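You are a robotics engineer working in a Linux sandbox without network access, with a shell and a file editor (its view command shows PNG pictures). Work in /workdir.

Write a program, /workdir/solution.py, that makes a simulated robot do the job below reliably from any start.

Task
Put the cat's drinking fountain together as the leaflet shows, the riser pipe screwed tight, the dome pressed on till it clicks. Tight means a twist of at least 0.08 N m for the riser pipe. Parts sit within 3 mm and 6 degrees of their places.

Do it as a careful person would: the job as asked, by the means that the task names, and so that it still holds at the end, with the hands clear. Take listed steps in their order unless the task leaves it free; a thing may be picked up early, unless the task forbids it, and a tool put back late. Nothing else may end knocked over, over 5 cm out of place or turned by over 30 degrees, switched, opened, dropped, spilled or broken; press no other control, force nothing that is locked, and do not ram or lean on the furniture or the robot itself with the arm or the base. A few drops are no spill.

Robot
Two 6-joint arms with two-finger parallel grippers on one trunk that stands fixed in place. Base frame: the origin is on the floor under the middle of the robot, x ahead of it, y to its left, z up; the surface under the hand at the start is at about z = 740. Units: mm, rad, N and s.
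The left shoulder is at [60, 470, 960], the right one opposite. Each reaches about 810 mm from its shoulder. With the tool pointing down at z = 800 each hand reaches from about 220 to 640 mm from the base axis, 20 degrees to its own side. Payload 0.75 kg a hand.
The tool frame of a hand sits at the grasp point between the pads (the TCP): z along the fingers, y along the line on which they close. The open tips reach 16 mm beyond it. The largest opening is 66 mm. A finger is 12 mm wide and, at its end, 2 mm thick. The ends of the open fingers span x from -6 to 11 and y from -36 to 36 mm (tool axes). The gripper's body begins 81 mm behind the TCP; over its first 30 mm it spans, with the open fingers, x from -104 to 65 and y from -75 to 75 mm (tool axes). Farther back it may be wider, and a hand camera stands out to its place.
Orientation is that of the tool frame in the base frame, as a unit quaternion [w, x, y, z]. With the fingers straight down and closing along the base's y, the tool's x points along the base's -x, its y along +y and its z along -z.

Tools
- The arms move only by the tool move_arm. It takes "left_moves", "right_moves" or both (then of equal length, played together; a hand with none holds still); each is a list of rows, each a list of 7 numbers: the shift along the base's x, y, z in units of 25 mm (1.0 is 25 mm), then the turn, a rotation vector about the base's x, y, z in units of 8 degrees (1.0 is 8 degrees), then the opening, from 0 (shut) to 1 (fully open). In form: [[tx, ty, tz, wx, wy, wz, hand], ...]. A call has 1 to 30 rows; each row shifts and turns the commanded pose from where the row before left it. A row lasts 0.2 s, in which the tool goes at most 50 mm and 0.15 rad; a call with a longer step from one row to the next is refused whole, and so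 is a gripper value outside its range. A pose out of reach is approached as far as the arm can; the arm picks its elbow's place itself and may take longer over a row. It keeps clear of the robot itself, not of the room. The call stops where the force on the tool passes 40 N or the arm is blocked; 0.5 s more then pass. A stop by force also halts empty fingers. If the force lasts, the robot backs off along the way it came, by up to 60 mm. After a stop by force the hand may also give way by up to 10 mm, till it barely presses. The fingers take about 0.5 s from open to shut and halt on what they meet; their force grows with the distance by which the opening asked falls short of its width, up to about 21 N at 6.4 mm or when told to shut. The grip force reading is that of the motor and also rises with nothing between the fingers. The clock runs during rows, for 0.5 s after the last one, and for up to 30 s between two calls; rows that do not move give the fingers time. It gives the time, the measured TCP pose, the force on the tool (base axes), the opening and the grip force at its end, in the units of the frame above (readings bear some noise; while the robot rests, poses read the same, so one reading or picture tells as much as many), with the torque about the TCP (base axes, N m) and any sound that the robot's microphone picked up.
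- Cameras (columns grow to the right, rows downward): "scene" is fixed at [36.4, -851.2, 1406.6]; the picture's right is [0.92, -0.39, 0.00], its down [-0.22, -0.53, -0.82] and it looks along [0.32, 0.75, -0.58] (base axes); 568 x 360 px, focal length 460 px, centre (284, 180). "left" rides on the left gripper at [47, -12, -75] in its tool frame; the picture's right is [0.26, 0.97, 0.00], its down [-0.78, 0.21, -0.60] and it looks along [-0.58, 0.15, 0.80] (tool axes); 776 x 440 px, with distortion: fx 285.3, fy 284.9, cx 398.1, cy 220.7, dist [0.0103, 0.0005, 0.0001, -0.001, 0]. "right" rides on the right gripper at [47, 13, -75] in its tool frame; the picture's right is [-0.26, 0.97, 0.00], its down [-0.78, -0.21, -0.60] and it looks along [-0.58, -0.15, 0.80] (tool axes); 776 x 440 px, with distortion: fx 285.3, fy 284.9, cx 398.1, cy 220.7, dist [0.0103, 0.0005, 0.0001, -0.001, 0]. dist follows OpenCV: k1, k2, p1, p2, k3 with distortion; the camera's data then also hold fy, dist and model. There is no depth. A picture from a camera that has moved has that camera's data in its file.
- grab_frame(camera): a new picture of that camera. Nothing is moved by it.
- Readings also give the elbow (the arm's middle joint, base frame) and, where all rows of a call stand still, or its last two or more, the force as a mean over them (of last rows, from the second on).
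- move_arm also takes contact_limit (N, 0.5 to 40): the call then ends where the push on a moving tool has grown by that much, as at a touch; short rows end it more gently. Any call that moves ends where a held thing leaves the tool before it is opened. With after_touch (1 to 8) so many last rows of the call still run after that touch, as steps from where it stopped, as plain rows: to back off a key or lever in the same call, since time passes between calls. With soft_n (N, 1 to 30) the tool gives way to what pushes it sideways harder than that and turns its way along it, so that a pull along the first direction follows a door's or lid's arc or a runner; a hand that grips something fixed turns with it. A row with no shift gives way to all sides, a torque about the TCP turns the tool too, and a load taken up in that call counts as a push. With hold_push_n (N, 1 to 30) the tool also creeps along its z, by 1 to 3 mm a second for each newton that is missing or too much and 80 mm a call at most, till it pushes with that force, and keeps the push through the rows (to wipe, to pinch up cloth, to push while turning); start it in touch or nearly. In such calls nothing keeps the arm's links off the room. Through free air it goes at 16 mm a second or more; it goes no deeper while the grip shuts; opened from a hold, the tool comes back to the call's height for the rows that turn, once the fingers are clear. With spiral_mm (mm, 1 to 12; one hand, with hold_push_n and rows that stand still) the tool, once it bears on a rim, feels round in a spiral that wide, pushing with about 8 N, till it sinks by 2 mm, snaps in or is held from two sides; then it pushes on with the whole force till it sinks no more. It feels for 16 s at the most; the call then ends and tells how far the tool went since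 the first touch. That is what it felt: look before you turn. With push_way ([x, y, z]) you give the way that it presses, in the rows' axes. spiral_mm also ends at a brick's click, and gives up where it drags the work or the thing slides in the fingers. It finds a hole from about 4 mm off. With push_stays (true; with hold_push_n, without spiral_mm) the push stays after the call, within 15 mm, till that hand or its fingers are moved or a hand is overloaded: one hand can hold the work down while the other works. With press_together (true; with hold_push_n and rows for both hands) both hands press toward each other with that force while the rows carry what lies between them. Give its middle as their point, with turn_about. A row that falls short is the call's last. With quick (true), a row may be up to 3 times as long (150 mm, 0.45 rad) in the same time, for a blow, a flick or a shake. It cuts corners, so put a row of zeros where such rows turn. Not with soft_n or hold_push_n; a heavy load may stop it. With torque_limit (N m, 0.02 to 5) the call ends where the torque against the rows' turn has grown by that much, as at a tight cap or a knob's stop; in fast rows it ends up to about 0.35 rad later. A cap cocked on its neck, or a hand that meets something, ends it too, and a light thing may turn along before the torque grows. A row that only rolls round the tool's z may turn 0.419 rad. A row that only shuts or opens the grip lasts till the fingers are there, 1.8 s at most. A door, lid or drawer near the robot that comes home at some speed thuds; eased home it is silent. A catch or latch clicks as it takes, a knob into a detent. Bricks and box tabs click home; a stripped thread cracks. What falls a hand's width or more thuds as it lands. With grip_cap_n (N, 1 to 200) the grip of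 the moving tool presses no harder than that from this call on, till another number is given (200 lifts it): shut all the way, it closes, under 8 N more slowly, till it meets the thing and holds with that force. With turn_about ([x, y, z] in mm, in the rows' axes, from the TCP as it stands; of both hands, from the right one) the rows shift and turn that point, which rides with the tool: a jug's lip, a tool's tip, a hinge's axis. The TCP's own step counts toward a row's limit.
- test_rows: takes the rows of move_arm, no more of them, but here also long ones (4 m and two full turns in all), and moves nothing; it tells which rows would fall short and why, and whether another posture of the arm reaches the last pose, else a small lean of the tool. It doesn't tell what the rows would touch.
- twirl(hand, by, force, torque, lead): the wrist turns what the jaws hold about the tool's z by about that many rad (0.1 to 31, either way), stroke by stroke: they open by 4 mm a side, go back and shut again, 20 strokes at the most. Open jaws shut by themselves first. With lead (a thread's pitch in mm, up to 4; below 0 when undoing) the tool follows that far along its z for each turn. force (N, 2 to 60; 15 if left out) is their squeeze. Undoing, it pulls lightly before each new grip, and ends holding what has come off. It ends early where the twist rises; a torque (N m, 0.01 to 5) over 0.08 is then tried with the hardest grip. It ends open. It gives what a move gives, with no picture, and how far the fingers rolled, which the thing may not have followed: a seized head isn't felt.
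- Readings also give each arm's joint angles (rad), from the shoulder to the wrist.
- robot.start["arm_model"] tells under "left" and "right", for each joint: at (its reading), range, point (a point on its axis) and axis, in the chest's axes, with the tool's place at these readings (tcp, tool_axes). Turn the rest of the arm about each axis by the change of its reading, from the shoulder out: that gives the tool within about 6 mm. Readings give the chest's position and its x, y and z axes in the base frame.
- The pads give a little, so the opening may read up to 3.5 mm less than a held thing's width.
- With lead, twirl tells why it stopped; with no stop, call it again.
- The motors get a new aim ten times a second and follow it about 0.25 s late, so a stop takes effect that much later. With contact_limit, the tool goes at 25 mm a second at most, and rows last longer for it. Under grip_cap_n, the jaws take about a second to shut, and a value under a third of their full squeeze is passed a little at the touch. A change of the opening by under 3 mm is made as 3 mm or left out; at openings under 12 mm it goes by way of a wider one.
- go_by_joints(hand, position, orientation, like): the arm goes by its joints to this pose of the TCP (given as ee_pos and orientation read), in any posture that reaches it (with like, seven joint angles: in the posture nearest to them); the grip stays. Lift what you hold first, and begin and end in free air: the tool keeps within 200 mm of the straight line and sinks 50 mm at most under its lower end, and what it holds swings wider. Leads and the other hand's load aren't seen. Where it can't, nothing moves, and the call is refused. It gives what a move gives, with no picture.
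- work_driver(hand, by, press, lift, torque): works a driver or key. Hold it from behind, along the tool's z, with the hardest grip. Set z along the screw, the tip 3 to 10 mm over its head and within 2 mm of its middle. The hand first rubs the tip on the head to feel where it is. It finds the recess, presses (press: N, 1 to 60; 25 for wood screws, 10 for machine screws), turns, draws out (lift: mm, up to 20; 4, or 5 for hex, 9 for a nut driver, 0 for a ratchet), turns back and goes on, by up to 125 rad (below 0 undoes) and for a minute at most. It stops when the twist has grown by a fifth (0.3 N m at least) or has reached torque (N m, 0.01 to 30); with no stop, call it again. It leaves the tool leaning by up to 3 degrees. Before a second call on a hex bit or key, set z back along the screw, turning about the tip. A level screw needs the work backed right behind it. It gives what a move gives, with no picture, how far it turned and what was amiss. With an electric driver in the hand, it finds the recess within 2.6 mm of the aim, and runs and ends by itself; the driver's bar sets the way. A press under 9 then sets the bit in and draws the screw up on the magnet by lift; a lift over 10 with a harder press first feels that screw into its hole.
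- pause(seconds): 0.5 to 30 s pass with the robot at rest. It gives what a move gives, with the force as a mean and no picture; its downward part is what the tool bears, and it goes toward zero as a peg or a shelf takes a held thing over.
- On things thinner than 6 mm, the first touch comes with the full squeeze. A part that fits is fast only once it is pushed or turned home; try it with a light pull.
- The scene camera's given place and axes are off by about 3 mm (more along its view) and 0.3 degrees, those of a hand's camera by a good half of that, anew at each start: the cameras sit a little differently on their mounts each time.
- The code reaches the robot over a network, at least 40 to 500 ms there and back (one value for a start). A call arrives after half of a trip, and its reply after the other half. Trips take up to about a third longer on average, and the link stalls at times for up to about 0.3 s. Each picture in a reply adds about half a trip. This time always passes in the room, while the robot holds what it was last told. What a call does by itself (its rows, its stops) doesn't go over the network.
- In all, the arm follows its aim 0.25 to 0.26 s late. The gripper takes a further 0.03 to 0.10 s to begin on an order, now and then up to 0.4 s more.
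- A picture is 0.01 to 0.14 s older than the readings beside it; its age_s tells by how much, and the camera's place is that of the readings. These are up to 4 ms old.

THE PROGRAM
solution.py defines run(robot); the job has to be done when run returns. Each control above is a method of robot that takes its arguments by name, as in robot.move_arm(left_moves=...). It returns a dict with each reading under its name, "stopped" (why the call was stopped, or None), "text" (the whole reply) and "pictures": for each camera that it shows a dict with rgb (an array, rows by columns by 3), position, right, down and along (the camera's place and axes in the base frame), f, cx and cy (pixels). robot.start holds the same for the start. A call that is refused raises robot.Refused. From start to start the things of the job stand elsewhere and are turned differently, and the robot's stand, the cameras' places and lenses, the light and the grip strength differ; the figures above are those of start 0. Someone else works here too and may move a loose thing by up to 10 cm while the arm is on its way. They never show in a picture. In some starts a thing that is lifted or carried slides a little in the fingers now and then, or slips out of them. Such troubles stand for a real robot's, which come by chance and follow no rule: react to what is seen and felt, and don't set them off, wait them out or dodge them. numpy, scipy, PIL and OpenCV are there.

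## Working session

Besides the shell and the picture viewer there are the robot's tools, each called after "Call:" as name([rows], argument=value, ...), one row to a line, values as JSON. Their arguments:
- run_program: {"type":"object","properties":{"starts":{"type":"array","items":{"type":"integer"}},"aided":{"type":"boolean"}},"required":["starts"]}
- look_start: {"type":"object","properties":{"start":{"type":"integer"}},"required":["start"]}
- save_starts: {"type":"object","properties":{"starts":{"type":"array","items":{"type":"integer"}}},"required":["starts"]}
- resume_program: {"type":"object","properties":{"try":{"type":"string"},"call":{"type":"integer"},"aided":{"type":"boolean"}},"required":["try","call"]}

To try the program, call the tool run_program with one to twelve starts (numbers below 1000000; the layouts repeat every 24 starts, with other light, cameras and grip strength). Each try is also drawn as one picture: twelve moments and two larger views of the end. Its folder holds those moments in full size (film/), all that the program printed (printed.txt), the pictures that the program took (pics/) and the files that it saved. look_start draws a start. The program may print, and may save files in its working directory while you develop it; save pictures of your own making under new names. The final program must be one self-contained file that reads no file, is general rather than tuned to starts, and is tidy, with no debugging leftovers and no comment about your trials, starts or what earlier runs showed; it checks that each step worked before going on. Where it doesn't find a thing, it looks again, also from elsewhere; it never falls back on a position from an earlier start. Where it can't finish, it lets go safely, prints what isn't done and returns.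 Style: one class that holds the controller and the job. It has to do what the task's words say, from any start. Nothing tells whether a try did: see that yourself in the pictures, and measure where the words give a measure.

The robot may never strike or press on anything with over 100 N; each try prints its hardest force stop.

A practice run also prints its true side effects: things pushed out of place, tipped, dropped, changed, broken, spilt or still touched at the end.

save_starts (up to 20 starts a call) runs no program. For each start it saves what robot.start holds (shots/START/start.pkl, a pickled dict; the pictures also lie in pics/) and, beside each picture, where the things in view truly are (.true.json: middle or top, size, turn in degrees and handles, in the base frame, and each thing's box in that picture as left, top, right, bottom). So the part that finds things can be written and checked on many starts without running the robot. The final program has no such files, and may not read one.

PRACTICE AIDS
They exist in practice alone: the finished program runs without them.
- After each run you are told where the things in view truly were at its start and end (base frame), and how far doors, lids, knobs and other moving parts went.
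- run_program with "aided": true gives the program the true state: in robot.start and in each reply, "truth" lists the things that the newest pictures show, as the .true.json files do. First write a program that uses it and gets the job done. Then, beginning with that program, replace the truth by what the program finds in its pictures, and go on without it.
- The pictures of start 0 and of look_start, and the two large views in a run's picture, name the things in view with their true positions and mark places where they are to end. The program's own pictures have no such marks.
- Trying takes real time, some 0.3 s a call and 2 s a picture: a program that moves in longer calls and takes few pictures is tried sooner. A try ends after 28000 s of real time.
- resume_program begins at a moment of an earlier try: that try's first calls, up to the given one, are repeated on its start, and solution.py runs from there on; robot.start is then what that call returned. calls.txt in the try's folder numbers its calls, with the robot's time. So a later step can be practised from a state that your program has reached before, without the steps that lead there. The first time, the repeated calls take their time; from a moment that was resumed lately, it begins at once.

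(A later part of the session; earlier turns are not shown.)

```bash
cd /workdir; ls -la; ls src runs; wc -l src/*.py; cat src/a_geometry.py
```

```text
total 238720
drwxr-xr-x  8 agent agent      4096 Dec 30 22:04 .
drwxr-xr-x 22 root  root       4096 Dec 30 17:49 ..
-rw-r--r--  1 agent agent      1372 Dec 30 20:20 ba.py
-rw-r--r--  1 agent agent      3678 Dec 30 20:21 ba2.py
-rw-r--r--  1 agent agent      1538 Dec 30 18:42 base_ex.py
-rw-r--r--  1 agent agent      1000 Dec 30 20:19 data.py
-rw-r--r--  1 agent agent       955 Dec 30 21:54 dev1.py
-rw-r--r--  1 agent agent      1418 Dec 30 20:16 kin.py
-rw-r--r--  1 agent agent 244289542 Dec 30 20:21 located.pkl
-rw-r--r--  1 agent agent       609 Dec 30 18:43 mont.py
-rw-r--r--  1 agent agent      1357 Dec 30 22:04 off.py
drwxr-xr-x  2 agent agent      4096 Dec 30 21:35 old
-rw-r--r--  1 agent agent      1682 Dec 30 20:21 par.json
drwxr-xr-x  2 agent agent      4096 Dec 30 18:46 pics
drwxr-xr-x 13 agent agent      4096 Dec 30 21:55 runs
-rw-r--r--  1 agent agent      3859 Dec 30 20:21 shapes.py
drwxr-xr-x 26 agent agent      4096 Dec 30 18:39 shots
-rw-r--r--  1 agent agent     10906 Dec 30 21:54 solution.py
drwxr-xr-x  2 agent agent      4096 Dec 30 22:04 src
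drwxr-xr-x  3 agent agent      4096 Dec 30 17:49 start0
-rw-r--r--  1 agent agent       572 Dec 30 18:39 summ.py
-rw-r--r--  1 agent agent     29211 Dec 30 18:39 summ.txt
-rw-r--r--  1 agent agent       437 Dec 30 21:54 t1.py
-rw-r--r--  1 agent agent      1306 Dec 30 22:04 t2.py
-rw-r--r--  1 agent agent      3799 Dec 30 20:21 tr.pkl
-rw-r--r--  1 agent agent       820 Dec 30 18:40 util.py
-rw-r--r--  1 agent agent     10095 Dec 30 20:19 vis.py
runs:
002_start1
004_start0
005_start0
006_start0
007_start0
007_start6
008_start1
008_start7
009_start7
010_start7
011_start7

src:
a_geometry.py
b_shapes.py
c_vision.py
k_class.py
m_motion.py
  155 src/a_geometry.py
  114 src/b_shapes.py
  241 src/c_vision.py
  209 src/k_class.py
   73 src/m_motion.py
  792 total
"""Assembles the cat's drinking fountain with two soft arms and their hand cameras.

The arms' readings are off by millimetres and degrees, so the program keeps one Gaussian belief over
the arms' errors and the parts' poses and corrects it with every picture, by fitting outlines of the parts.
"""
from types import SimpleNamespace as Record

import cv2
import numpy as np
from scipy.spatial import ConvexHull
from scipy.spatial.transform import Rotation

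HANDS = ('left', 'right')
SIDE = {'left': 1, 'right': -1}
TABLE = 740.
FULL_OPENING = 66.
TIP = 16.


# ---------------------------------------------------------------------------------------------- poses

def rot(vector):
    return Rotation.from_rotvec(vector).as_matrix()


def rotvec(matrix):
    return Rotation.from_matrix(matrix).as_rotvec()


def rot_y(a):
    return np.array([[np.cos(a), 0, np.sin(a)], [0, 1, 0], [-np.sin(a), 0, np.cos(a)]])


def rot_z(a):
    return np.array([[np.cos(a), -np.sin(a), 0], [np.sin(a), np.cos(a), 0], [0, 0, 1]])


def pose(position=(0, 0, 0), rotation=np.eye(3)):
    T = np.eye(4)
    T[:3, :3], T[:3, 3] = rotation, position
    return T


def upright(x, y, z, yaw=0.):
    return pose((x, y, z), rot_z(yaw))


def pointing_down(position, yaw=0., lean=0.):
    """A tool pose whose camera looks along yaw; lean swings the fingers that way."""
    return pose(position, rot_z(yaw) @ rot_y(np.pi - lean))


def inverse(T):
    return pose(-T[:3, :3].T @ T[:3, 3], T[:3, :3].T)


def transform(T, points):
    return np.asarray(points, float) @ T[:3, :3].T + T[:3, 3]


def nudged(T, twist):
    """T shifted, and turned about its own origin."""
    return pose(T[:3, 3] + twist[:3], rot(twist[3:]) @ T[:3, :3])


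def difference(A, B):
    """The twist that takes B to A."""
    return np.r_[A[:3, 3] - B[:3, 3], rotvec(A[:3, :3] @ B[:3, :3].T)]


def raised(T, height):
    return pose((0, 0, height)) @ T


def yaw_of(T):
    return np.arctan2(T[1, 0], T[0, 0])


def tilt_of(T):
    return np.arccos(np.clip(T[2, 2], -1, 1))


def carry_over(lever):
    """Maps a twist to the same motion told at a point that far away."""
    x, y, z = lever
    M = np.eye(6)
    M[:3, 3:] = [[0, z, -y], [-z, 0, x], [y, -x, 0]]
    return M


def in_axes(T):
    return np.kron(np.eye(2), T[:3, :3])


# ----------------------------------------------------------------------------------------------- arms

UPPER_ARM, FOREARM, HAND = np.array([59.55, 0, 300.]), 300., 199.8
JOINT_SIGNS = {'left': np.array([-1, 1, 1, -1, 1, -1.]), 'right': np.ones(6)}
JOINT_LOW = np.array([-2.9, -1.7, .62, -1.5, .3, -2.9])
JOINT_HIGH = np.array([2.9, 1.15, 2.7, 1.5, 2.1, 2.9])
SAG = np.array([0, 2.3, 1.8, 7, 7, 0]) / 1000               # rad per N m of weight
COMPLIANCE = np.array([9, 9.5, 10, 7, 25, 73]) / 1000       # rad per N m in the force readings
SLACK = np.array([4.5, 12, 9, 2.7, 2.4, 6.5]) / 1000        # lead of the command at which a joint slips
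USUAL_LOAD = np.array([0, 7.5, 3.8, 0, 0, 0])


def shoulder(hand):
    return np.array([60., 470. * SIDE[hand], 960.])


def chain(hand, q):
    """The tool's pose, the joints' axes and a point on each axis."""
    R1 = rot_z(q[0])
    R2 = R1 @ rot_y(q[1])
    R3 = R2 @ rot_y(q[2])
    R4 = R3 @ rot_z(q[3])
    R5 = R4 @ rot_y(q[4])
    elbow = shoulder(hand) + R2 @ UPPER_ARM
    wrist = elbow + R3[:, 2] * FOREARM
    axes = np.array([R1[:, 2], R1[:, 1], R2[:, 1], R3[:, 2], R4[:, 1], R5[:, 2]])
    points = np.array([shoulder(hand), shoulder(hand), elbow, wrist, wrist, wrist])
    return pose(wrist + R5[:, 2] * HAND, R5 @ rot_z(q[5])), axes, points


def forward(hand, q):
    return chain(hand, q)[0]


def jacobian(hand, q):
    T, axes, points = chain(hand, q)
    return np.vstack([np.cross(axes, T[:3, 3] - points).T, axes.T])


def solve_joints(hand, T):
    """Joint angles with the elbow up; out of reach, the arm is stretched toward the pose."""
    d = T[:3, 3] - T[:3, 2] * HAND - shoulder(hand)
    upper, crook = np.linalg.norm(UPPER_ARM), np.arctan2(UPPER_ARM[0], UPPER_ARM[2])
    bend = np.arccos(np.clip((d @ d - upper ** 2 - FOREARM ** 2) / (2 * upper * FOREARM), -1, 1))
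    waist = np.arctan2(d[1], d[0])
    pitch = np.arctan2(np.hypot(*d[:2]), d[2]) - np.arctan2(FOREARM * np.sin(bend), upper + FOREARM * np.cos(bend))
    M = (rot_z(waist) @ rot_y(pitch + bend)).T @ T[:3, :3]
    return np.array([waist, pitch - crook, bend + crook,
                     np.arctan2(M[1, 2], M[0, 2]), tilt_of(M), np.arctan2(M[2, 1], -M[2, 0])])


def weight_torque(hand, q):
    """What the arm's own weight puts on each joint, in N m."""
    T, axes, points = chain(hand, q)
    masses = ((.8, .3 * points[0] + .7 * points[2], 2), (.85, .45 * points[2] + .55 * points[3], 4),
              (.9, transform(T, (-10, 0, 85 - HAND)), 6))
    torque = np.zeros(6)
    for mass, centre, carriers in masses:
        lever = centre - points
        torque += .0098 * mass * (lever[:, 0] * axes[:, 1] - lever[:, 1] * axes[:, 0]) * (np.arange(6) < carriers)
    return torque
```

```bash
cd /workdir; cat src/b_shapes.py
```

```text
# ---------------------------------------------------------------------------------------------- parts

def ring(radius, z, count=40):
    a = np.arange(count) * 2 * np.pi / count
    return np.c_[radius * np.cos(a), radius * np.sin(a), np.full(count, z)]


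def frame(length, width, z, radius=0., x=0., y=0.):
    """A level rectangle with rounded corners."""
    corners = []
    for k, (sx, sy) in enumerate(((1, 1), (-1, 1), (-1, -1), (1, -1))):
        for a in (k + np.linspace(0, 1, 5 if radius else 1)) * np.pi / 2:
            corners.append((x + sx * (length / 2 - radius) + radius * np.cos(a),
                            y + sy * (width / 2 - radius) + radius * np.sin(a), z))
    return np.array(corners)


def block(length, width, low, high, radius=0., x=0., y=0.):
    return np.vstack([frame(length, width, z, radius, x, y) for z in (low, high)])


def soft_block(length, width, height, radius):
    """A block with all its edges rounded."""
    return np.vstack([block(length - 2 * inset, width - 2 * inset, rise, height - rise, radius - inset + .01)
                      for inset, rise in radius * np.array([(0, 1), (.3, .3), (1, 0)])])


def turned(*profile, count=40):
    return np.vstack([ring(radius, z, count) for radius, z in profile])


def rod(radius, low, high, count=40):
    return turned((radius, low), (radius, high), count=count)


def curve(points, channel, sign, role='edge'):
    """A closed edge, the 'hull' of the points, or their hull where it is the 'skyline' of the whole part.

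    The sign is that of the step in the channel from outside to inside."""
    return Record(points=points, channel=channel, sign=sign, role=role)


def make_shape(curves, solids, mark=None, dots=(), bore=None, is_round=False):
    """A mark is the blob that gives a part away: channel, sign, height, radius and how far off its middle may be."""
    corners = np.vstack(solids)
    return Record(curves=curves, mark=mark, dots=np.reshape(dots, (-1, 3)), bore=bore, is_round=is_round,
                  solids=[np.unique(ConvexHull(s).equations.round(3), axis=0) for s in solids],
                  low=corners.min(0), high=corners.max(0), radius=np.hypot(*corners.T[:2]).max())


def make_shapes():
    """The parts as they lie, with z = 0 at the foot."""
    both = (1, -1)
    pump, stud = soft_block(44, 36, 32.4, 2.7), turned((4.8, 32), (4.8, 40), (4.3, 41))
    foam, carbon = soft_block(16, 34, 30, 2.2), soft_block(45, 90, 15, 2.2)
    spigot = turned((5.7, 80), (5.7, 94.3), (5, 95))
    dome = turned((19.8, 0), *[(.3 + 19.5 * np.cos(a), 12.4 + 9.6 * np.sin(a)) for a in np.linspace(0, np.pi / 2, 7)])
    return {
        'basin': make_shape(
            [curve(np.vstack([block(200, 150, 6, 62, 12.5), frame(188, 138, 0, 6.5)]), 'blue', 1, 'hull'),
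             curve(frame(45.1, 37.1, 16), 'red', -1), curve(frame(93, 43, 16), 'red', 1),
             *[curve(frame(17.1, 35.1, 16, x=34.55 * s), 'red', -1) for s in both]],
            [block(2.5, 140, 0, 62, x=98.7 * s) for s in both] + [block(190, 2.5, 0, 62, y=73.7 * s) for s in both]
            + [block(8, 110, 0, 40, x=94 * s) for s in both], mark=('blue', 1, 30, 60, 70)),
        'pump': make_shape([curve(pump, 'light', -1, 'skyline'), curve(stud, 'light', 1, 'hull')],
                           [pump, rod(4.8, 32, 41, 16)], mark=('light', 1, 37, 5, 8)),
        'foam': make_shape([curve(foam, 'yellow', 1, 'hull')], [foam], mark=('yellow', 1, 17, 14, 14)),
        'pipe': make_shape(
            [curve(rod(8, 0, 83.8), 'orange', 1, 'skyline'), curve(spigot, 'orange', 1, 'skyline'),
             curve(ring(2.7, 95), 'red', -1)],
            [rod(8, 0, 83.8, 20), rod(5.7, 80, 95, 20)], mark=('orange', 1, 55, 10, 30), is_round=True),
        'deck': make_shape(
            [curve(frame(189, 139, 4.6, 8), 'red', 1), curve(ring(8.5, 17), 'light', -1), curve(ring(14.9, 17), 'light', 1),
             *[curve(frame(46.4, 91.2, 8.8, x=55 * s), 'light', -1) for s in both],
             *[curve(frame(52.4, 97.2, 8.8, x=55 * s), 'light', 1) for s in both]],
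            [block(189, 139, 0, 4.6, 8), rod(14.9, 0, 17, 20)], mark=('yellow-white', 1, 5, 55, 60), bore=(8.5, 0, 17),
            dots=[(55 * s + 9.68 * (i - 1.5), 10.34 * (j - 3.5), 4.6) for s in both for i in range(4) for j in range(8)]),
        'filter': make_shape(
            [curve(carbon, 'green', 1, 'hull'), *[curve(frame(34.4, 37.1, 15, y=21.2 * s), 'green', -1) for s in both]],
            [carbon], mark=('green', 1, 10, 28, 35)),
        'dish': make_shape(
            [curve(frame(198.6, 149.1, 17.4, 2.3), 'light', 1), curve(ring(8.35, 26), 'light', -1),
             curve(ring(14.7, 26), 'light', 1)],
            [block(198.6, 149.1, 0, 9.2), rod(14.7, 0, 26, 20), *[block(2, 149, 0, 17.4, x=98.3 * s) for s in both],
             *[block(198, 2, 0, 17.4, y=73.5 * s) for s in both]], mark=('light', -1, 26, 8, 8), bore=(8.35, 0, 26),
            dots=[(78 * s, 15 * (j - 3), 9.2) for s in both for j in range(7)]),
        'spacer': make_shape(
            [curve(rod(13.4, 0, 22), 'light', 1, 'hull'), curve(ring(8.4, 22), 'light', -1)],
            [rod(13.4, 0, 22, 20)], mark=('light', 1, 15, 14, 16), bore=(8.4, 0, 22), is_round=True),
        'saucer': make_shape(
            [curve(rod(41.8, 7.9, 9), 'teal', 1, 'hull'), curve(ring(8.4, 18), 'teal', -1), curve(ring(13.4, 18), 'light', 1)],
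            [rod(41.8, 2, 5, 20), rod(13.4, 0, 18, 20)], mark=('teal', 1, 9, 36, 25), bore=(8.4, 0, 18), is_round=True),
        'dome': make_shape([curve(dome, 'teal', 1, 'hull'), curve(ring(2.1, 22), 'light', -1)],
                           [turned((19.8, 0), (19.8, 12.4), (14, 19.2), (4, 22), count=16)],
                           mark=('teal', 1, 13, 18, 14), is_round=True),
        'socket': make_shape([], [rod(13, 0, 15, 12)], is_round=True),
        'tray': make_shape([curve(frame(300, 260, 11, 12), 'light', -1)], [block(300, 260, 0, 4)]),
    }


def make_finger(side):
    """A finger in the tool's axes, with the origin on its pad."""
    blade = np.array([(9.3, 0, 16), (.5, 0, 16), (9.3, 2, 16), (.5, 2, 16), (-22.5, 6.5, -54), (-22.5, 26, -54),
                      (21.6, 4.4, -39.6), (21.6, 22, -39.6), (-22, 7, -64), (18, 8, -64), (-22, 26, -64), (18, 26, -64)])
    root = np.array([(x, y, z) for y in (6, 27) for x, z in
                     ((20, -37), (26, -41), (28.5, -48), (26, -55), (19, -59), (10, -80), (-22, -80), (0, -40))])
    blade, root = blade * [1, side, 1], root * [1, side, 1]
    return make_shape([curve(blade, 'light', -1, 'skyline')], [blade, root])


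SHAPES = make_shapes()
FINGERS = {side: make_finger(side) for side in (1, -1)}
```

```bash
cd /workdir; cat src/c_vision.py
```

```text
# ------------------------------------------------------------------------------------------- pictures

CHANNELS = {'light': (.34, .33, .33), 'red': (1, 0, 0), 'blue': (-1, 0, 1), 'yellow': (.5, .5, -1), 'green': (-.5, 1, -.5),
            'orange': (1, -.5, -.5), 'teal': (-1, .5, .5), 'yellow-white': (1.5, 0, -.8)}


def make_view(picture):
    axes = Rotation.from_matrix(np.array([picture['right'], picture['down'], picture['along']]).T).as_matrix()
    return Record(pose=pose(picture['position'], axes), rgb=np.asarray(picture['rgb'], np.float32), layers={},
                  focal=np.array([picture['f'], picture.get('fy', picture['f'])]),
                  centre=np.array([picture['cx'], picture['cy']]) - .5, distortion=picture.get('dist', np.zeros(5)))


def layer(view, channel, blur=.7):
    if (channel, blur) not in view.layers:
        view.layers[channel, blur] = cv2.GaussianBlur(view.rgb @ np.float32(CHANNELS[channel]), (0, 0), blur)
    return view.layers[channel, blur]


def slope(view, channel, blur):
    """The channel's gradient, levelled off so that strong edges count alike."""
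    if (channel, -blur) not in view.layers:
        g = np.dstack(np.gradient(layer(view, channel, blur))[::-1]) * np.float32(blur)
        view.layers[channel, -blur] = g / np.sqrt((g ** 2).sum(2, keepdims=True) + 40)
    return view.layers[channel, -blur]


def project(view, X):
    """Pixels of points given in the camera's axes."""
    x, y = (np.clip(X[..., k] / np.maximum(X[..., 2], 1), -4, 4) for k in (0, 1))
    k1, k2, p1, p2, k3 = view.distortion
    r = x * x + y * y
    swell = 1 + r * (k1 + r * (k2 + r * k3))
    return np.stack([x * swell + 2 * p1 * x * y + p2 * (r + 2 * x * x),
                     y * swell + 2 * p2 * x * y + p1 * (r + 2 * y * y)], -1) * view.focal + view.centre


def sample(image, pixels, border=cv2.BORDER_REPLICATE):
    values = cv2.remap(image, pixels.reshape(len(pixels), -1, 2).astype(np.float32), None, cv2.INTER_LINEAR, borderMode=border)
    return values.reshape(pixels.shape[:-1] + image.shape[2:])


def hidden(shape, points, eye, margin, beyond=False):
    """Whether the shape, grown by margin, lies on the way from the eye to each point (all in its own axes)."""
    rays = points - eye
    covered = np.zeros(len(points), bool)
    nearest = np.clip(-(rays @ eye) / (rays ** 2).sum(1), 0, 9 if beyond else 1)
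    close = np.linalg.norm(eye + nearest[:, None] * rays, axis=1) < np.hypot(shape.radius, max(shape.high[2], -shape.low[2])) + 9
    for planes in shape.solids if close.any() else ():
        rate = rays[close] @ planes[:, :3].T + 1e-9
        t = (margin - planes[:, :3] @ eye - planes[:, 3]) / rate
        covered[close] |= np.where(rate < 0, t, 0).max(1) < np.where(rate > 0, t, 9).min(1).clip(None, 9 if beyond else 1)
    if shape.bore and not beyond:
        radius, low, high = shape.bore
        through = np.ones(len(points), bool)
        for z in (high, np.maximum(points[:, 2], low)):
            crossing = eye + rays * ((z - eye[2]) / (rays[:, 2] - 1e-9))[:, None]
            through &= np.hypot(*crossing.T[:2]) < radius - margin
        covered &= ~through
    return covered


def in_sight(view, T, points, screens):
    """Which points of a thing at T lie in the picture and behind none of the screens (shape, pose, margin)."""
    X = transform(inverse(view.pose) @ T, points)
    pixels = project(view, X)
    seen = (X[:, 2] > 25) & (pixels > 4).all(1) & (pixels < np.array(view.rgb.shape[1::-1]) - 5).all(1)
    for shape, place, margin in screens:
        if seen.any():
            back = inverse(place)
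            seen[seen] = ~hidden(shape, transform(back @ T, points[seen]), transform(back, view.pose[:3, 3]), margin)
    return seen


def outline(view, shape, T, spacing):
    """Points along the curves that the shape doesn't hide itself, with inward normals in the picture."""
    C = inverse(view.pose) @ T
    eye = inverse(C)[:3, 3]
    pieces = []
    for index, line in enumerate(shape.curves):
        corners = line.points
        if line.role != 'edge':
            ahead = corners.mean(0) - eye
            across = np.cross(ahead, (.6, .8, 0))
            basis = np.array([across, np.cross(ahead, across), ahead])
            X = (corners - eye) @ (basis.T / np.linalg.norm(basis, axis=1))
            if X[:, 2].min() < 1:
                continue
            corners = corners[cv2.convexHull(np.float32(X[:, :2] / X[:, 2:]), returnPoints=False, clockwise=True)[:, 0]]
        sides = np.roll(corners, -1, 0) - corners
        rays = corners + sides / 2 - eye
        lengths = np.linalg.norm(np.cross(sides, rays), axis=1) / (rays ** 2).sum(1) * view.focal[0] + 1e-9
        ends = np.cumsum(lengths)
        count = int(np.clip(ends[-1] / spacing, 10, 250))
        along = (np.arange(count) + .5) * ends[-1] / count
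        k = np.searchsorted(ends, along)
        points = corners[k] + sides[k] * (1 - (ends[k] - along) / lengths[k])[:, None]
        keep = ~hidden(shape, points, eye, -.6, beyond=line.role == 'skyline')
        pieces.append(np.c_[points, sides[k] / np.linalg.norm(sides[k], axis=1)[:, None], np.full(count, index)][keep])
    table = np.vstack(pieces + [np.zeros((0, 7))])
    points = table[:, :3]
    tangents = project(view, transform(C, points + .05 * table[:, 3:6])) - project(view, transform(C, points))
    normals = tangents[:, ::-1] * [1, -1] / (np.linalg.norm(tangents, axis=1)[:, None] + 1e-12)
    return points, normals, table[:, 6].astype(int)


def find_edges(view, shape, T, screens, reach):
    """For each outline point in sight: the point, its normal, the pixel of the likeliest edge nearby and a weight."""
    points, normals, curves = outline(view, shape, T, 4.)
    seen = in_sight(view, T, points, screens)
    points, normals, curves = points[seen], normals[seen], curves[seen]
    pixels = project(view, transform(inverse(view.pose) @ T, points))
    strength = np.zeros(len(points))
    offsets = np.arange(-reach - 1.5, reach + 1.6, .5)
    for index in np.unique(curves):
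        own, line = curves == index, shape.curves[index]
        n = normals[own, None, None]
        strips = pixels[own, None, None] + offsets[:, None, None] * n + np.arange(-1, 2)[:, None] * n[..., ::-1] * [1, -1]
        profile = sample(layer(view, line.channel), strips).mean(2)
        step = line.sign * (profile[:, 4:] - profile[:, :-4]) / 2
        before, peak, after = step[:, :-2], step[:, 1:-1], step[:, 2:]
        merit = np.where((peak >= before) & (peak > after), peak, 0) * np.exp(-(offsets[3:-3] / reach) ** 2)
        best = np.arange(len(merit)), merit.argmax(1)
        between = (before - after)[best] / np.minimum((before - 2 * peak + after)[best], -1e-6)
        pixels[own] += (offsets[3:-3][best[1]] + .25 * between.clip(-1, 1))[:, None] * normals[own]
        strength[own] = peak[best] * (merit[best] > 0)
    return points, normals, pixels, np.clip((strength - 1.5) / 6, 0, 1)


def find_dots(view, shape, T, screens):
    """The like for the small dark holes; each counts once along each of the picture's axes."""
    wider = [(other, place, margin + 3) for other, place, margin in screens] + [(shape, T, -.3)]
    points = shape.dots[in_sight(view, T, shape.dots, wider)]
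    if not len(points):
        return points, np.zeros((0, 2)), np.zeros((0, 2)), np.zeros(0)
    C = inverse(view.pose) @ T
    patch = np.array([(x, y, 0) for x in range(-6, 7) for y in range(-6, 7) if x * x + y * y <= 36]) * .75
    centres = points.copy()
    for _ in range(3):
        grey = sample(layer(view, 'light'), project(view, transform(C, centres[:, None] + patch)))
        light, dark = np.percentile(grey, 60, axis=1), grey.min(1)
        mass = np.maximum((.6 * light + .4 * dark)[:, None] - grey, 0) + 1e-9
        mass /= mass.sum(1, keepdims=True)
        centres += mass @ patch
    weights = 3 * np.clip((light - dark - 10) / 25, 0, 1) * (mass @ (patch ** 2).sum(1) < 5.3)
    return (np.repeat(points, 2, 0), np.tile(np.eye(2), (len(points), 1)),
            np.repeat(project(view, transform(C, centres)), 2, 0), np.repeat(weights, 2))


def align(view, shape, T, span, swing):
    """The best match of the outline within span mm and swing rad of T, sought in the level plane, coarse to fine."""
    pixel = np.linalg.norm(T[:3, 3] - view.pose[:3, 3]) / view.focal[0]
    swing = 0 if shape.is_round else swing
    step = max(span / 9, 1.5 * pixel)
    while True:
        blur = round(max(1.2, .6 * step / pixel), 1)
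        grid = np.arange(-np.ceil(span / step), np.ceil(span / step) + 1) * step
        shifts = np.array([(x, y, 0) for x in grid for y in grid])
        turn = 1.6 * step / shape.radius
        best = -np.inf, T
        for angle in np.linspace(-swing, swing, 2 * int(np.ceil(swing / turn)) + 1):
            trial = nudged(T, [0, 0, 0, 0, 0, angle])
            points, normals, curves = outline(view, shape, trial, max(5., 2 * blur))
            X = transform(inverse(view.pose) @ trial, points)[:, None] + shifts @ view.pose[:3, :3]
            score = np.zeros(len(shifts))
            for index in np.unique(curves):
                own, line = curves == index, shape.curves[index]
                slopes = sample(slope(view, line.channel, blur), project(view, X[own]), cv2.BORDER_CONSTANT)
                score += line.sign * np.einsum('psk,pk->s', slopes, normals[own])
            score /= np.sqrt(len(points) + 1)
            if score.max() > best[0]:
                best = score.max(), pose(shifts[score.argmax()]) @ trial
        T = best[1]
        if step < 2 * pixel:
            return T
        span, swing, step = 1.2 * step, min(swing, 1.2 * turn), max(step / 3, 1.5 * pixel)


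def pixel_rates(view, points, normals, origin):
    """How far world points move along their normals in the picture, per twist about origin."""
    X = transform(inverse(view.pose), points)
    scaled = normals * view.focal / X[:, 2:]
    rate = np.c_[scaled, -(scaled * X[:, :2]).sum(1) / X[:, 2]] @ view.pose[:3, :3].T
    return np.c_[rate, np.cross(points - origin, rate)]


def fit(view, shapes, expected, starts, covariance, screens):
    """Fits the camera and the shapes to the picture, given the covariance of their twists from where they are expected.

    Gives the poses, the picture's information (matrix and vector), and for each shape how many points
    were in sight and the share of them that met an edge."""
    camera = view.pose
    expected, poses = [camera] + expected, [camera] + starts
    twists = np.concatenate([difference(a, b) for a, b in zip(poses, expected)])
    for reach in (7, 5, 3.5, 2.5, 2):
        carried = poses[0] @ inverse(camera)
        matches = []
        for k, shape in enumerate(shapes, 1):
            cover = [(other, carried @ place, margin) for other, place, margin in screens]
            cover += [(other, poses[j], 1.) for j, other in enumerate(shapes, 1) if j != k]
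            found = [find_edges(view, shape, poses[k], cover, reach)]
            if reach < 4:
                found.append(find_dots(view, shape, poses[k], cover))
            matches.append([np.concatenate(column) for column in zip(*found)])
        for cutoff in (1.5 * reach, reach, max(.7 * reach, 1.5)):
            matrix, vector, scores = np.zeros_like(covariance), np.zeros(len(covariance)), []
            for k, (points, normals, pixels, weights) in enumerate(matches, 1):
                points = transform(poses[k], points)
                miss = ((pixels - project(view, transform(inverse(view.pose), points))) * normals).sum(1)
                trust = weights * np.maximum(1 - (miss / cutoff) ** 2, 0) ** 2 / (.5 * reach) ** 2
                J = np.zeros((len(points), len(covariance)))
                J[:, :6] = -pixel_rates(view, points, normals, poses[0][:3, 3])
                J[:, 6 * k:6 * k + 6] = pixel_rates(view, points, normals, poses[k][:3, 3])
                matrix += J.T @ (J * trust[:, None])
                vector += J.T @ (trust * (miss + J @ twists))
                scores.append(Record(count=len(points), share=((np.abs(miss) < 1.2) & (weights > .2)).sum() / max(len(points), 1)))
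            twists = covariance @ np.linalg.solve(np.eye(len(covariance)) + matrix @ covariance, vector)
            poses = [nudged(T, twist) for T, twist in zip(expected, twists.reshape(-1, 6))]
            view.pose = poses[0]
    view.pose = camera
    return Record(poses=poses[1:], camera=poses[0], matrix=matrix, vector=vector, scores=scores)


def blobs(view, shape, screens, count):
    """Places on the table where the shape's mark shows, the plainest first."""
    channel, sign, height, radius, _ = shape.mark
    step = max(2., radius / 6)
    grid = np.stack(np.meshgrid(np.arange(150, 740, step), np.arange(-700, 700, step), [TABLE + 2 + height]), -1)[:, :, 0]
    pixels = project(view, transform(inverse(view.pose), grid))
    valid = sample(view.free, pixels, cv2.BORDER_CONSTANT)
    values = sign * sample(layer(view, channel), pixels) * valid
    (inner, seen), (outer, around) = [[cv2.GaussianBlur(image, (0, 0), share * radius / step) for image in (values, valid)]
                                      for share in (.55, 1.4)]
    contrast = (inner / (seen + .01) - outer / (around + .01)) * np.minimum(seen, .7) / .7
    peaks = (contrast == cv2.dilate(contrast, np.ones((7, 7)))) & (contrast > 4)
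    places = grid[peaks][np.argsort(-contrast[peaks])]
    for other, T, margin in screens:
        places = places[~hidden(other, transform(inverse(T), places), transform(inverse(T), view.pose[:3, 3]), margin, True)]
    return places[:count, :2]
```

```bash
cd /workdir; cat src/k_class.py
```

```text
# -------------------------------------------------------------------------------------------- the job

THINGS = ('basin', 'deck', 'dish', 'saucer', 'filter 1', 'filter 2', 'pipe', 'dome', 'foam 1', 'foam 2', 'pump', 'spacer',
          'socket', 'tray 1', 'tray 2')
JOINTS, FLEX, MOUNT, DRIFT = slice(0, 6), slice(6, 12), slice(12, 18), slice(18, 24)
ARM_SPREAD = np.r_[.02, .02, .02, .05, .03, .035, 0, .0015, .0025, .01, .01, 0, 1.5, 1.5, 1.8, .003, .003, .003,
                   .5, .5, .5, .0015, .0015, .0015]
PICTURE_SPREAD = np.r_[.1, .1, .15, .0007, .0007, .0007]
OUTLINE_SPREAD = np.r_[.12, .12, .25, .003, .003, .001]


class Unfinished(Exception):
    """A step that can't be done."""


class Fountain:
    def __init__(self, robot):
        self.robot = robot
        self.arms = {
            hand: Record(name=hand, slot=24 * k, error=np.zeros(24), q=None, read_bias=np.zeros(6), opening=FULL_OPENING,
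                         lead=np.c_[np.zeros(6), SLACK], lead_cov=np.array([np.diag([0, (.2 * s) ** 2]) for s in SLACK]))
            for k, hand in enumerate(HANDS)}
        self.things = {name: Record(name=name, slot=48 + 6 * k, shape=SHAPES[name.split()[0]], parent=None, offset=None)
                       for k, name in enumerate(THINGS)}
        self.covariance = np.diag(np.r_[ARM_SPREAD, ARM_SPREAD, np.zeros(6 * len(THINGS))] ** 2)
        self.take_readings(robot.start)
        for hand, arm in self.arms.items():
            arm.mount = inverse(forward(hand, arm.q)) @ make_view(robot.start['pictures'][hand]).pose
            self.find_aim(hand)

    # ------------------------------------------------------------------------------------------ belief

    def joint_error(self, hand, q):
        error = self.arms[hand].error
        return error[JOINTS] + error[FLEX] * (weight_torque(hand, q) - USUAL_LOAD)

    def tool(self, hand):
        """Where the tool truly is."""
        arm = self.arms[hand]
        return nudged(forward(hand, arm.q + self.joint_error(hand, arm.q)), arm.error[DRIFT])

    def joints_for(self, hand, T):
        """The joint readings at which the tool truly is at T."""
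        q = solve_joints(hand, nudged(T, -self.arms[hand].error[DRIFT]))
        return q - self.joint_error(hand, q - self.arms[hand].error[JOINTS])

    def note_joints(self, hand, q):
        """Takes new joint angles; what was learnt of the error at the old ones fades with the way gone."""
        arm = self.arms[hand]
        if arm.q is not None:
            kept = np.exp(-np.linalg.norm((q - arm.q) * [1, 1, .6, .6, .4, .3]) / .5)
            own = arm.slot + np.arange(24)[DRIFT]
            arm.error[DRIFT] *= kept
            self.covariance[own] *= kept
            self.covariance[:, own] *= kept
            self.covariance[own, own] += (1 - kept ** 2) * ARM_SPREAD[DRIFT] ** 2
        arm.q = q

    def where(self, name):
        if name is None or name in HANDS:
            return self.tool(name) if name else np.eye(4)
        return self.where(self.things[name].parent) @ self.things[name].offset

    def sensitivity(self, name, point):
        """The twist, at a point, of a tool or thing per change of the belief."""
        rates = np.zeros((6, len(self.covariance)))
        if name in HANDS:
            arm = self.arms[name]
            J = jacobian(name, arm.q + self.joint_error(name, arm.q))
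            rates[:, arm.slot:arm.slot + 24] = np.c_[J, J * (weight_torque(name, arm.q) - USUAL_LOAD), np.zeros((6, 6)), np.eye(6)]
        elif name:
            thing = self.things[name]
            rates = self.sensitivity(thing.parent, self.where(name)[:3, 3])
            rates[:, thing.slot:thing.slot + 6] = in_axes(self.where(thing.parent))
        return carry_over(point - self.where(name)[:3, 3]) @ rates

    def attach(self, name, parent, T, spread):
        """Believes afresh that a thing is at T, and that it goes along with parent: a hand, a thing or None."""
        thing = self.things[name]
        own = thing.slot + np.arange(6)
        axes = in_axes(self.where(parent))
        thing.parent, thing.offset = parent, inverse(self.where(parent)) @ T
        self.covariance[own] = self.covariance[:, own] = 0
        self.covariance[np.ix_(own, own)] = axes.T @ np.diag(np.square(spread)) @ axes

    def forget(self, name):
        self.things[name].parent = self.things[name].offset = None

    def known(self, name):
        thing = self.things[name]
        return thing.offset is not None and (thing.parent not in self.things or self.known(thing.parent))

    def fingers(self, hand):
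        return [(FINGERS[side], self.tool(hand) @ pose((0, side * self.arms[hand].gap / 2, 0))) for side in (1, -1)]

    # ------------------------------------------------------------------------------------------ seeing

    def take_view(self, hand, picture=None):
        arm = self.arms[hand]
        view = make_view(picture or self.robot.grab_frame(camera=hand)['pictures'][hand])
        q = solve_joints(hand, view.pose @ inverse(arm.mount))
        arm.read_bias += .5 * (q - arm.read - arm.read_bias)
        self.note_joints(hand, q)
        view.hand, view.pose = hand, self.camera(hand)
        rows, columns = view.rgb.shape[:2]
        pixels = np.stack(np.meshgrid(np.arange(2, columns, 4), np.arange(2, rows, 4)), -1).reshape(-1, 2)
        far = np.c_[(pixels - view.centre) / view.focal, np.ones(len(pixels))] * 200
        free = in_sight(view, view.pose, far, [(shape, T, 3.) for shape, T in self.fingers(hand)])
        view.free = cv2.resize(np.float32(free).reshape(-1, len(range(2, columns, 4))), (columns, rows))
        return view

    def camera(self, hand):
        arm = self.arms[hand]
        return self.tool(hand) @ nudged(arm.mount, arm.error[MOUNT])

    def camera_sensitivity(self, hand):
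        rates = self.sensitivity(hand, self.camera(hand)[:3, 3])
        rates[:, self.arms[hand].slot + np.arange(24)[MOUNT]] = in_axes(self.tool(hand))
        return rates

    def screens(self, but=()):
        """All that may hide something, with the margins to keep from it."""
        return ([(shape, T, 2.5) for hand in HANDS for shape, T in self.fingers(hand)]
                + [(thing.shape, self.where(name), 1.) for name, thing in self.things.items()
                   if self.known(name) and name not in but and not name.startswith('tray')])

    def match(self, view, shapes, poses, rates, screens, starts=None):
        """Fits shapes whose poses depend on the belief by these rates; changes nothing."""
        view.pose = self.camera(view.hand)
        rates = np.vstack([self.camera_sensitivity(view.hand)] + rates)
        covariance = rates @ self.covariance @ rates.T + np.diag(np.r_[PICTURE_SPREAD, np.tile(OUTLINE_SPREAD, len(shapes))] ** 2)
        if starts is None:
            starts = []
            for k, (shape, T) in enumerate(zip(shapes, poses), 1):
                relative = np.zeros((6, len(covariance)))
                relative[:, :6], relative[:, 6 * k:6 * k + 6] = -carry_over(T[:3, 3] - view.pose[:3, 3]), np.eye(6)
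                spread = np.sqrt(np.diag(relative @ covariance @ relative.T))
                pixel = np.linalg.norm(T[:3, 3] - view.pose[:3, 3]) / view.focal[0]
                span = 3 * spread[:3].max()
                starts.append(align(view, shape, T, span, min(3 * spread[5], np.pi / 2)) if span > 7 * pixel else T)
        result = fit(view, shapes, poses, starts, covariance, screens)
        result.rates, result.covariance = rates, covariance
        return result

    def match_things(self, view, names, starts=None):
        poses = [self.where(name) for name in names]
        return self.match(view, [self.things[name].shape for name in names], poses,
                          [self.sensitivity(name, T[:3, 3]) for name, T in zip(names, poses)], self.screens(names), starts)

    def absorb(self, view, result):
        """Corrects the belief by a match."""
        link = self.covariance @ result.rates.T
        gain = link @ np.linalg.inv(np.eye(len(result.matrix)) + result.matrix @ result.covariance)
        change = gain @ result.vector
        self.covariance -= gain @ result.matrix @ link.T
        self.covariance = (self.covariance + self.covariance.T) / 2
        for arm in self.arms.values():
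            arm.error += change[arm.slot:arm.slot + 24]
        for thing in self.things.values():
            if thing.offset is not None:
                thing.offset = nudged(thing.offset, change[thing.slot:thing.slot + 6])
        view.pose = self.camera(view.hand)

    def shown(self, view, name):
        """How many points of a thing's outline the picture should show, and what share of all they are."""
        T = self.where(name)
        points = outline(view, self.things[name].shape, T, 4.)[0]
        count = in_sight(view, T, points, self.screens([name])).sum()
        return count, count / max(len(points), 1)

    def observe(self, view, names):
        """Corrects the belief by those of the things that the picture shows as expected; tells which these are."""
        names = [name for name in names if self.known(name) and self.shown(view, name)[0] >= 14]
        while names:
            result = self.match_things(view, names)
            shares = [score.share * (score.count >= 10) for score in result.scores]
            if min(shares) >= .45:
                self.absorb(view, result)
                break
            del names[int(np.argmin(shares))]
        return names

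    def detect(self, view, name, places=None, span=None):
        """Seeks a thing that stands anywhere in the picture."""
        shape = self.things[name].shape
        self.forget(name)
        if places is None:
            places, span = blobs(view, shape, self.screens(), 3), shape.mark[4]
        height, doubt = {'basin': (0, .1), 'tray': (0, .1), 'deck': (4, .3), 'dish': (4, .3)}.get(name.split()[0], (2, 2))
        best = None
        for x, y in places:
            T = align(view, shape, upright(x, y, TABLE + height), span, np.pi / 2)
            self.attach(name, None, T, [30, 30, doubt, .002, .002, .3])
            result = self.match_things(view, [name], [T])
            score, (_, visible) = result.scores[0], self.shown(view, name)
            self.note(name, x, y, score, visible)
            if score.count >= 15 and visible > .5 and score.share > (best[0] if best else .62):
                best = score.share, T, result
        self.forget(name)
        if best:
            self.attach(name, None, best[1], [30, 30, doubt, .002, .002, .3])
            self.absorb(view, best[2])
        return bool(best)

    def note(self, *a):
        pass
```

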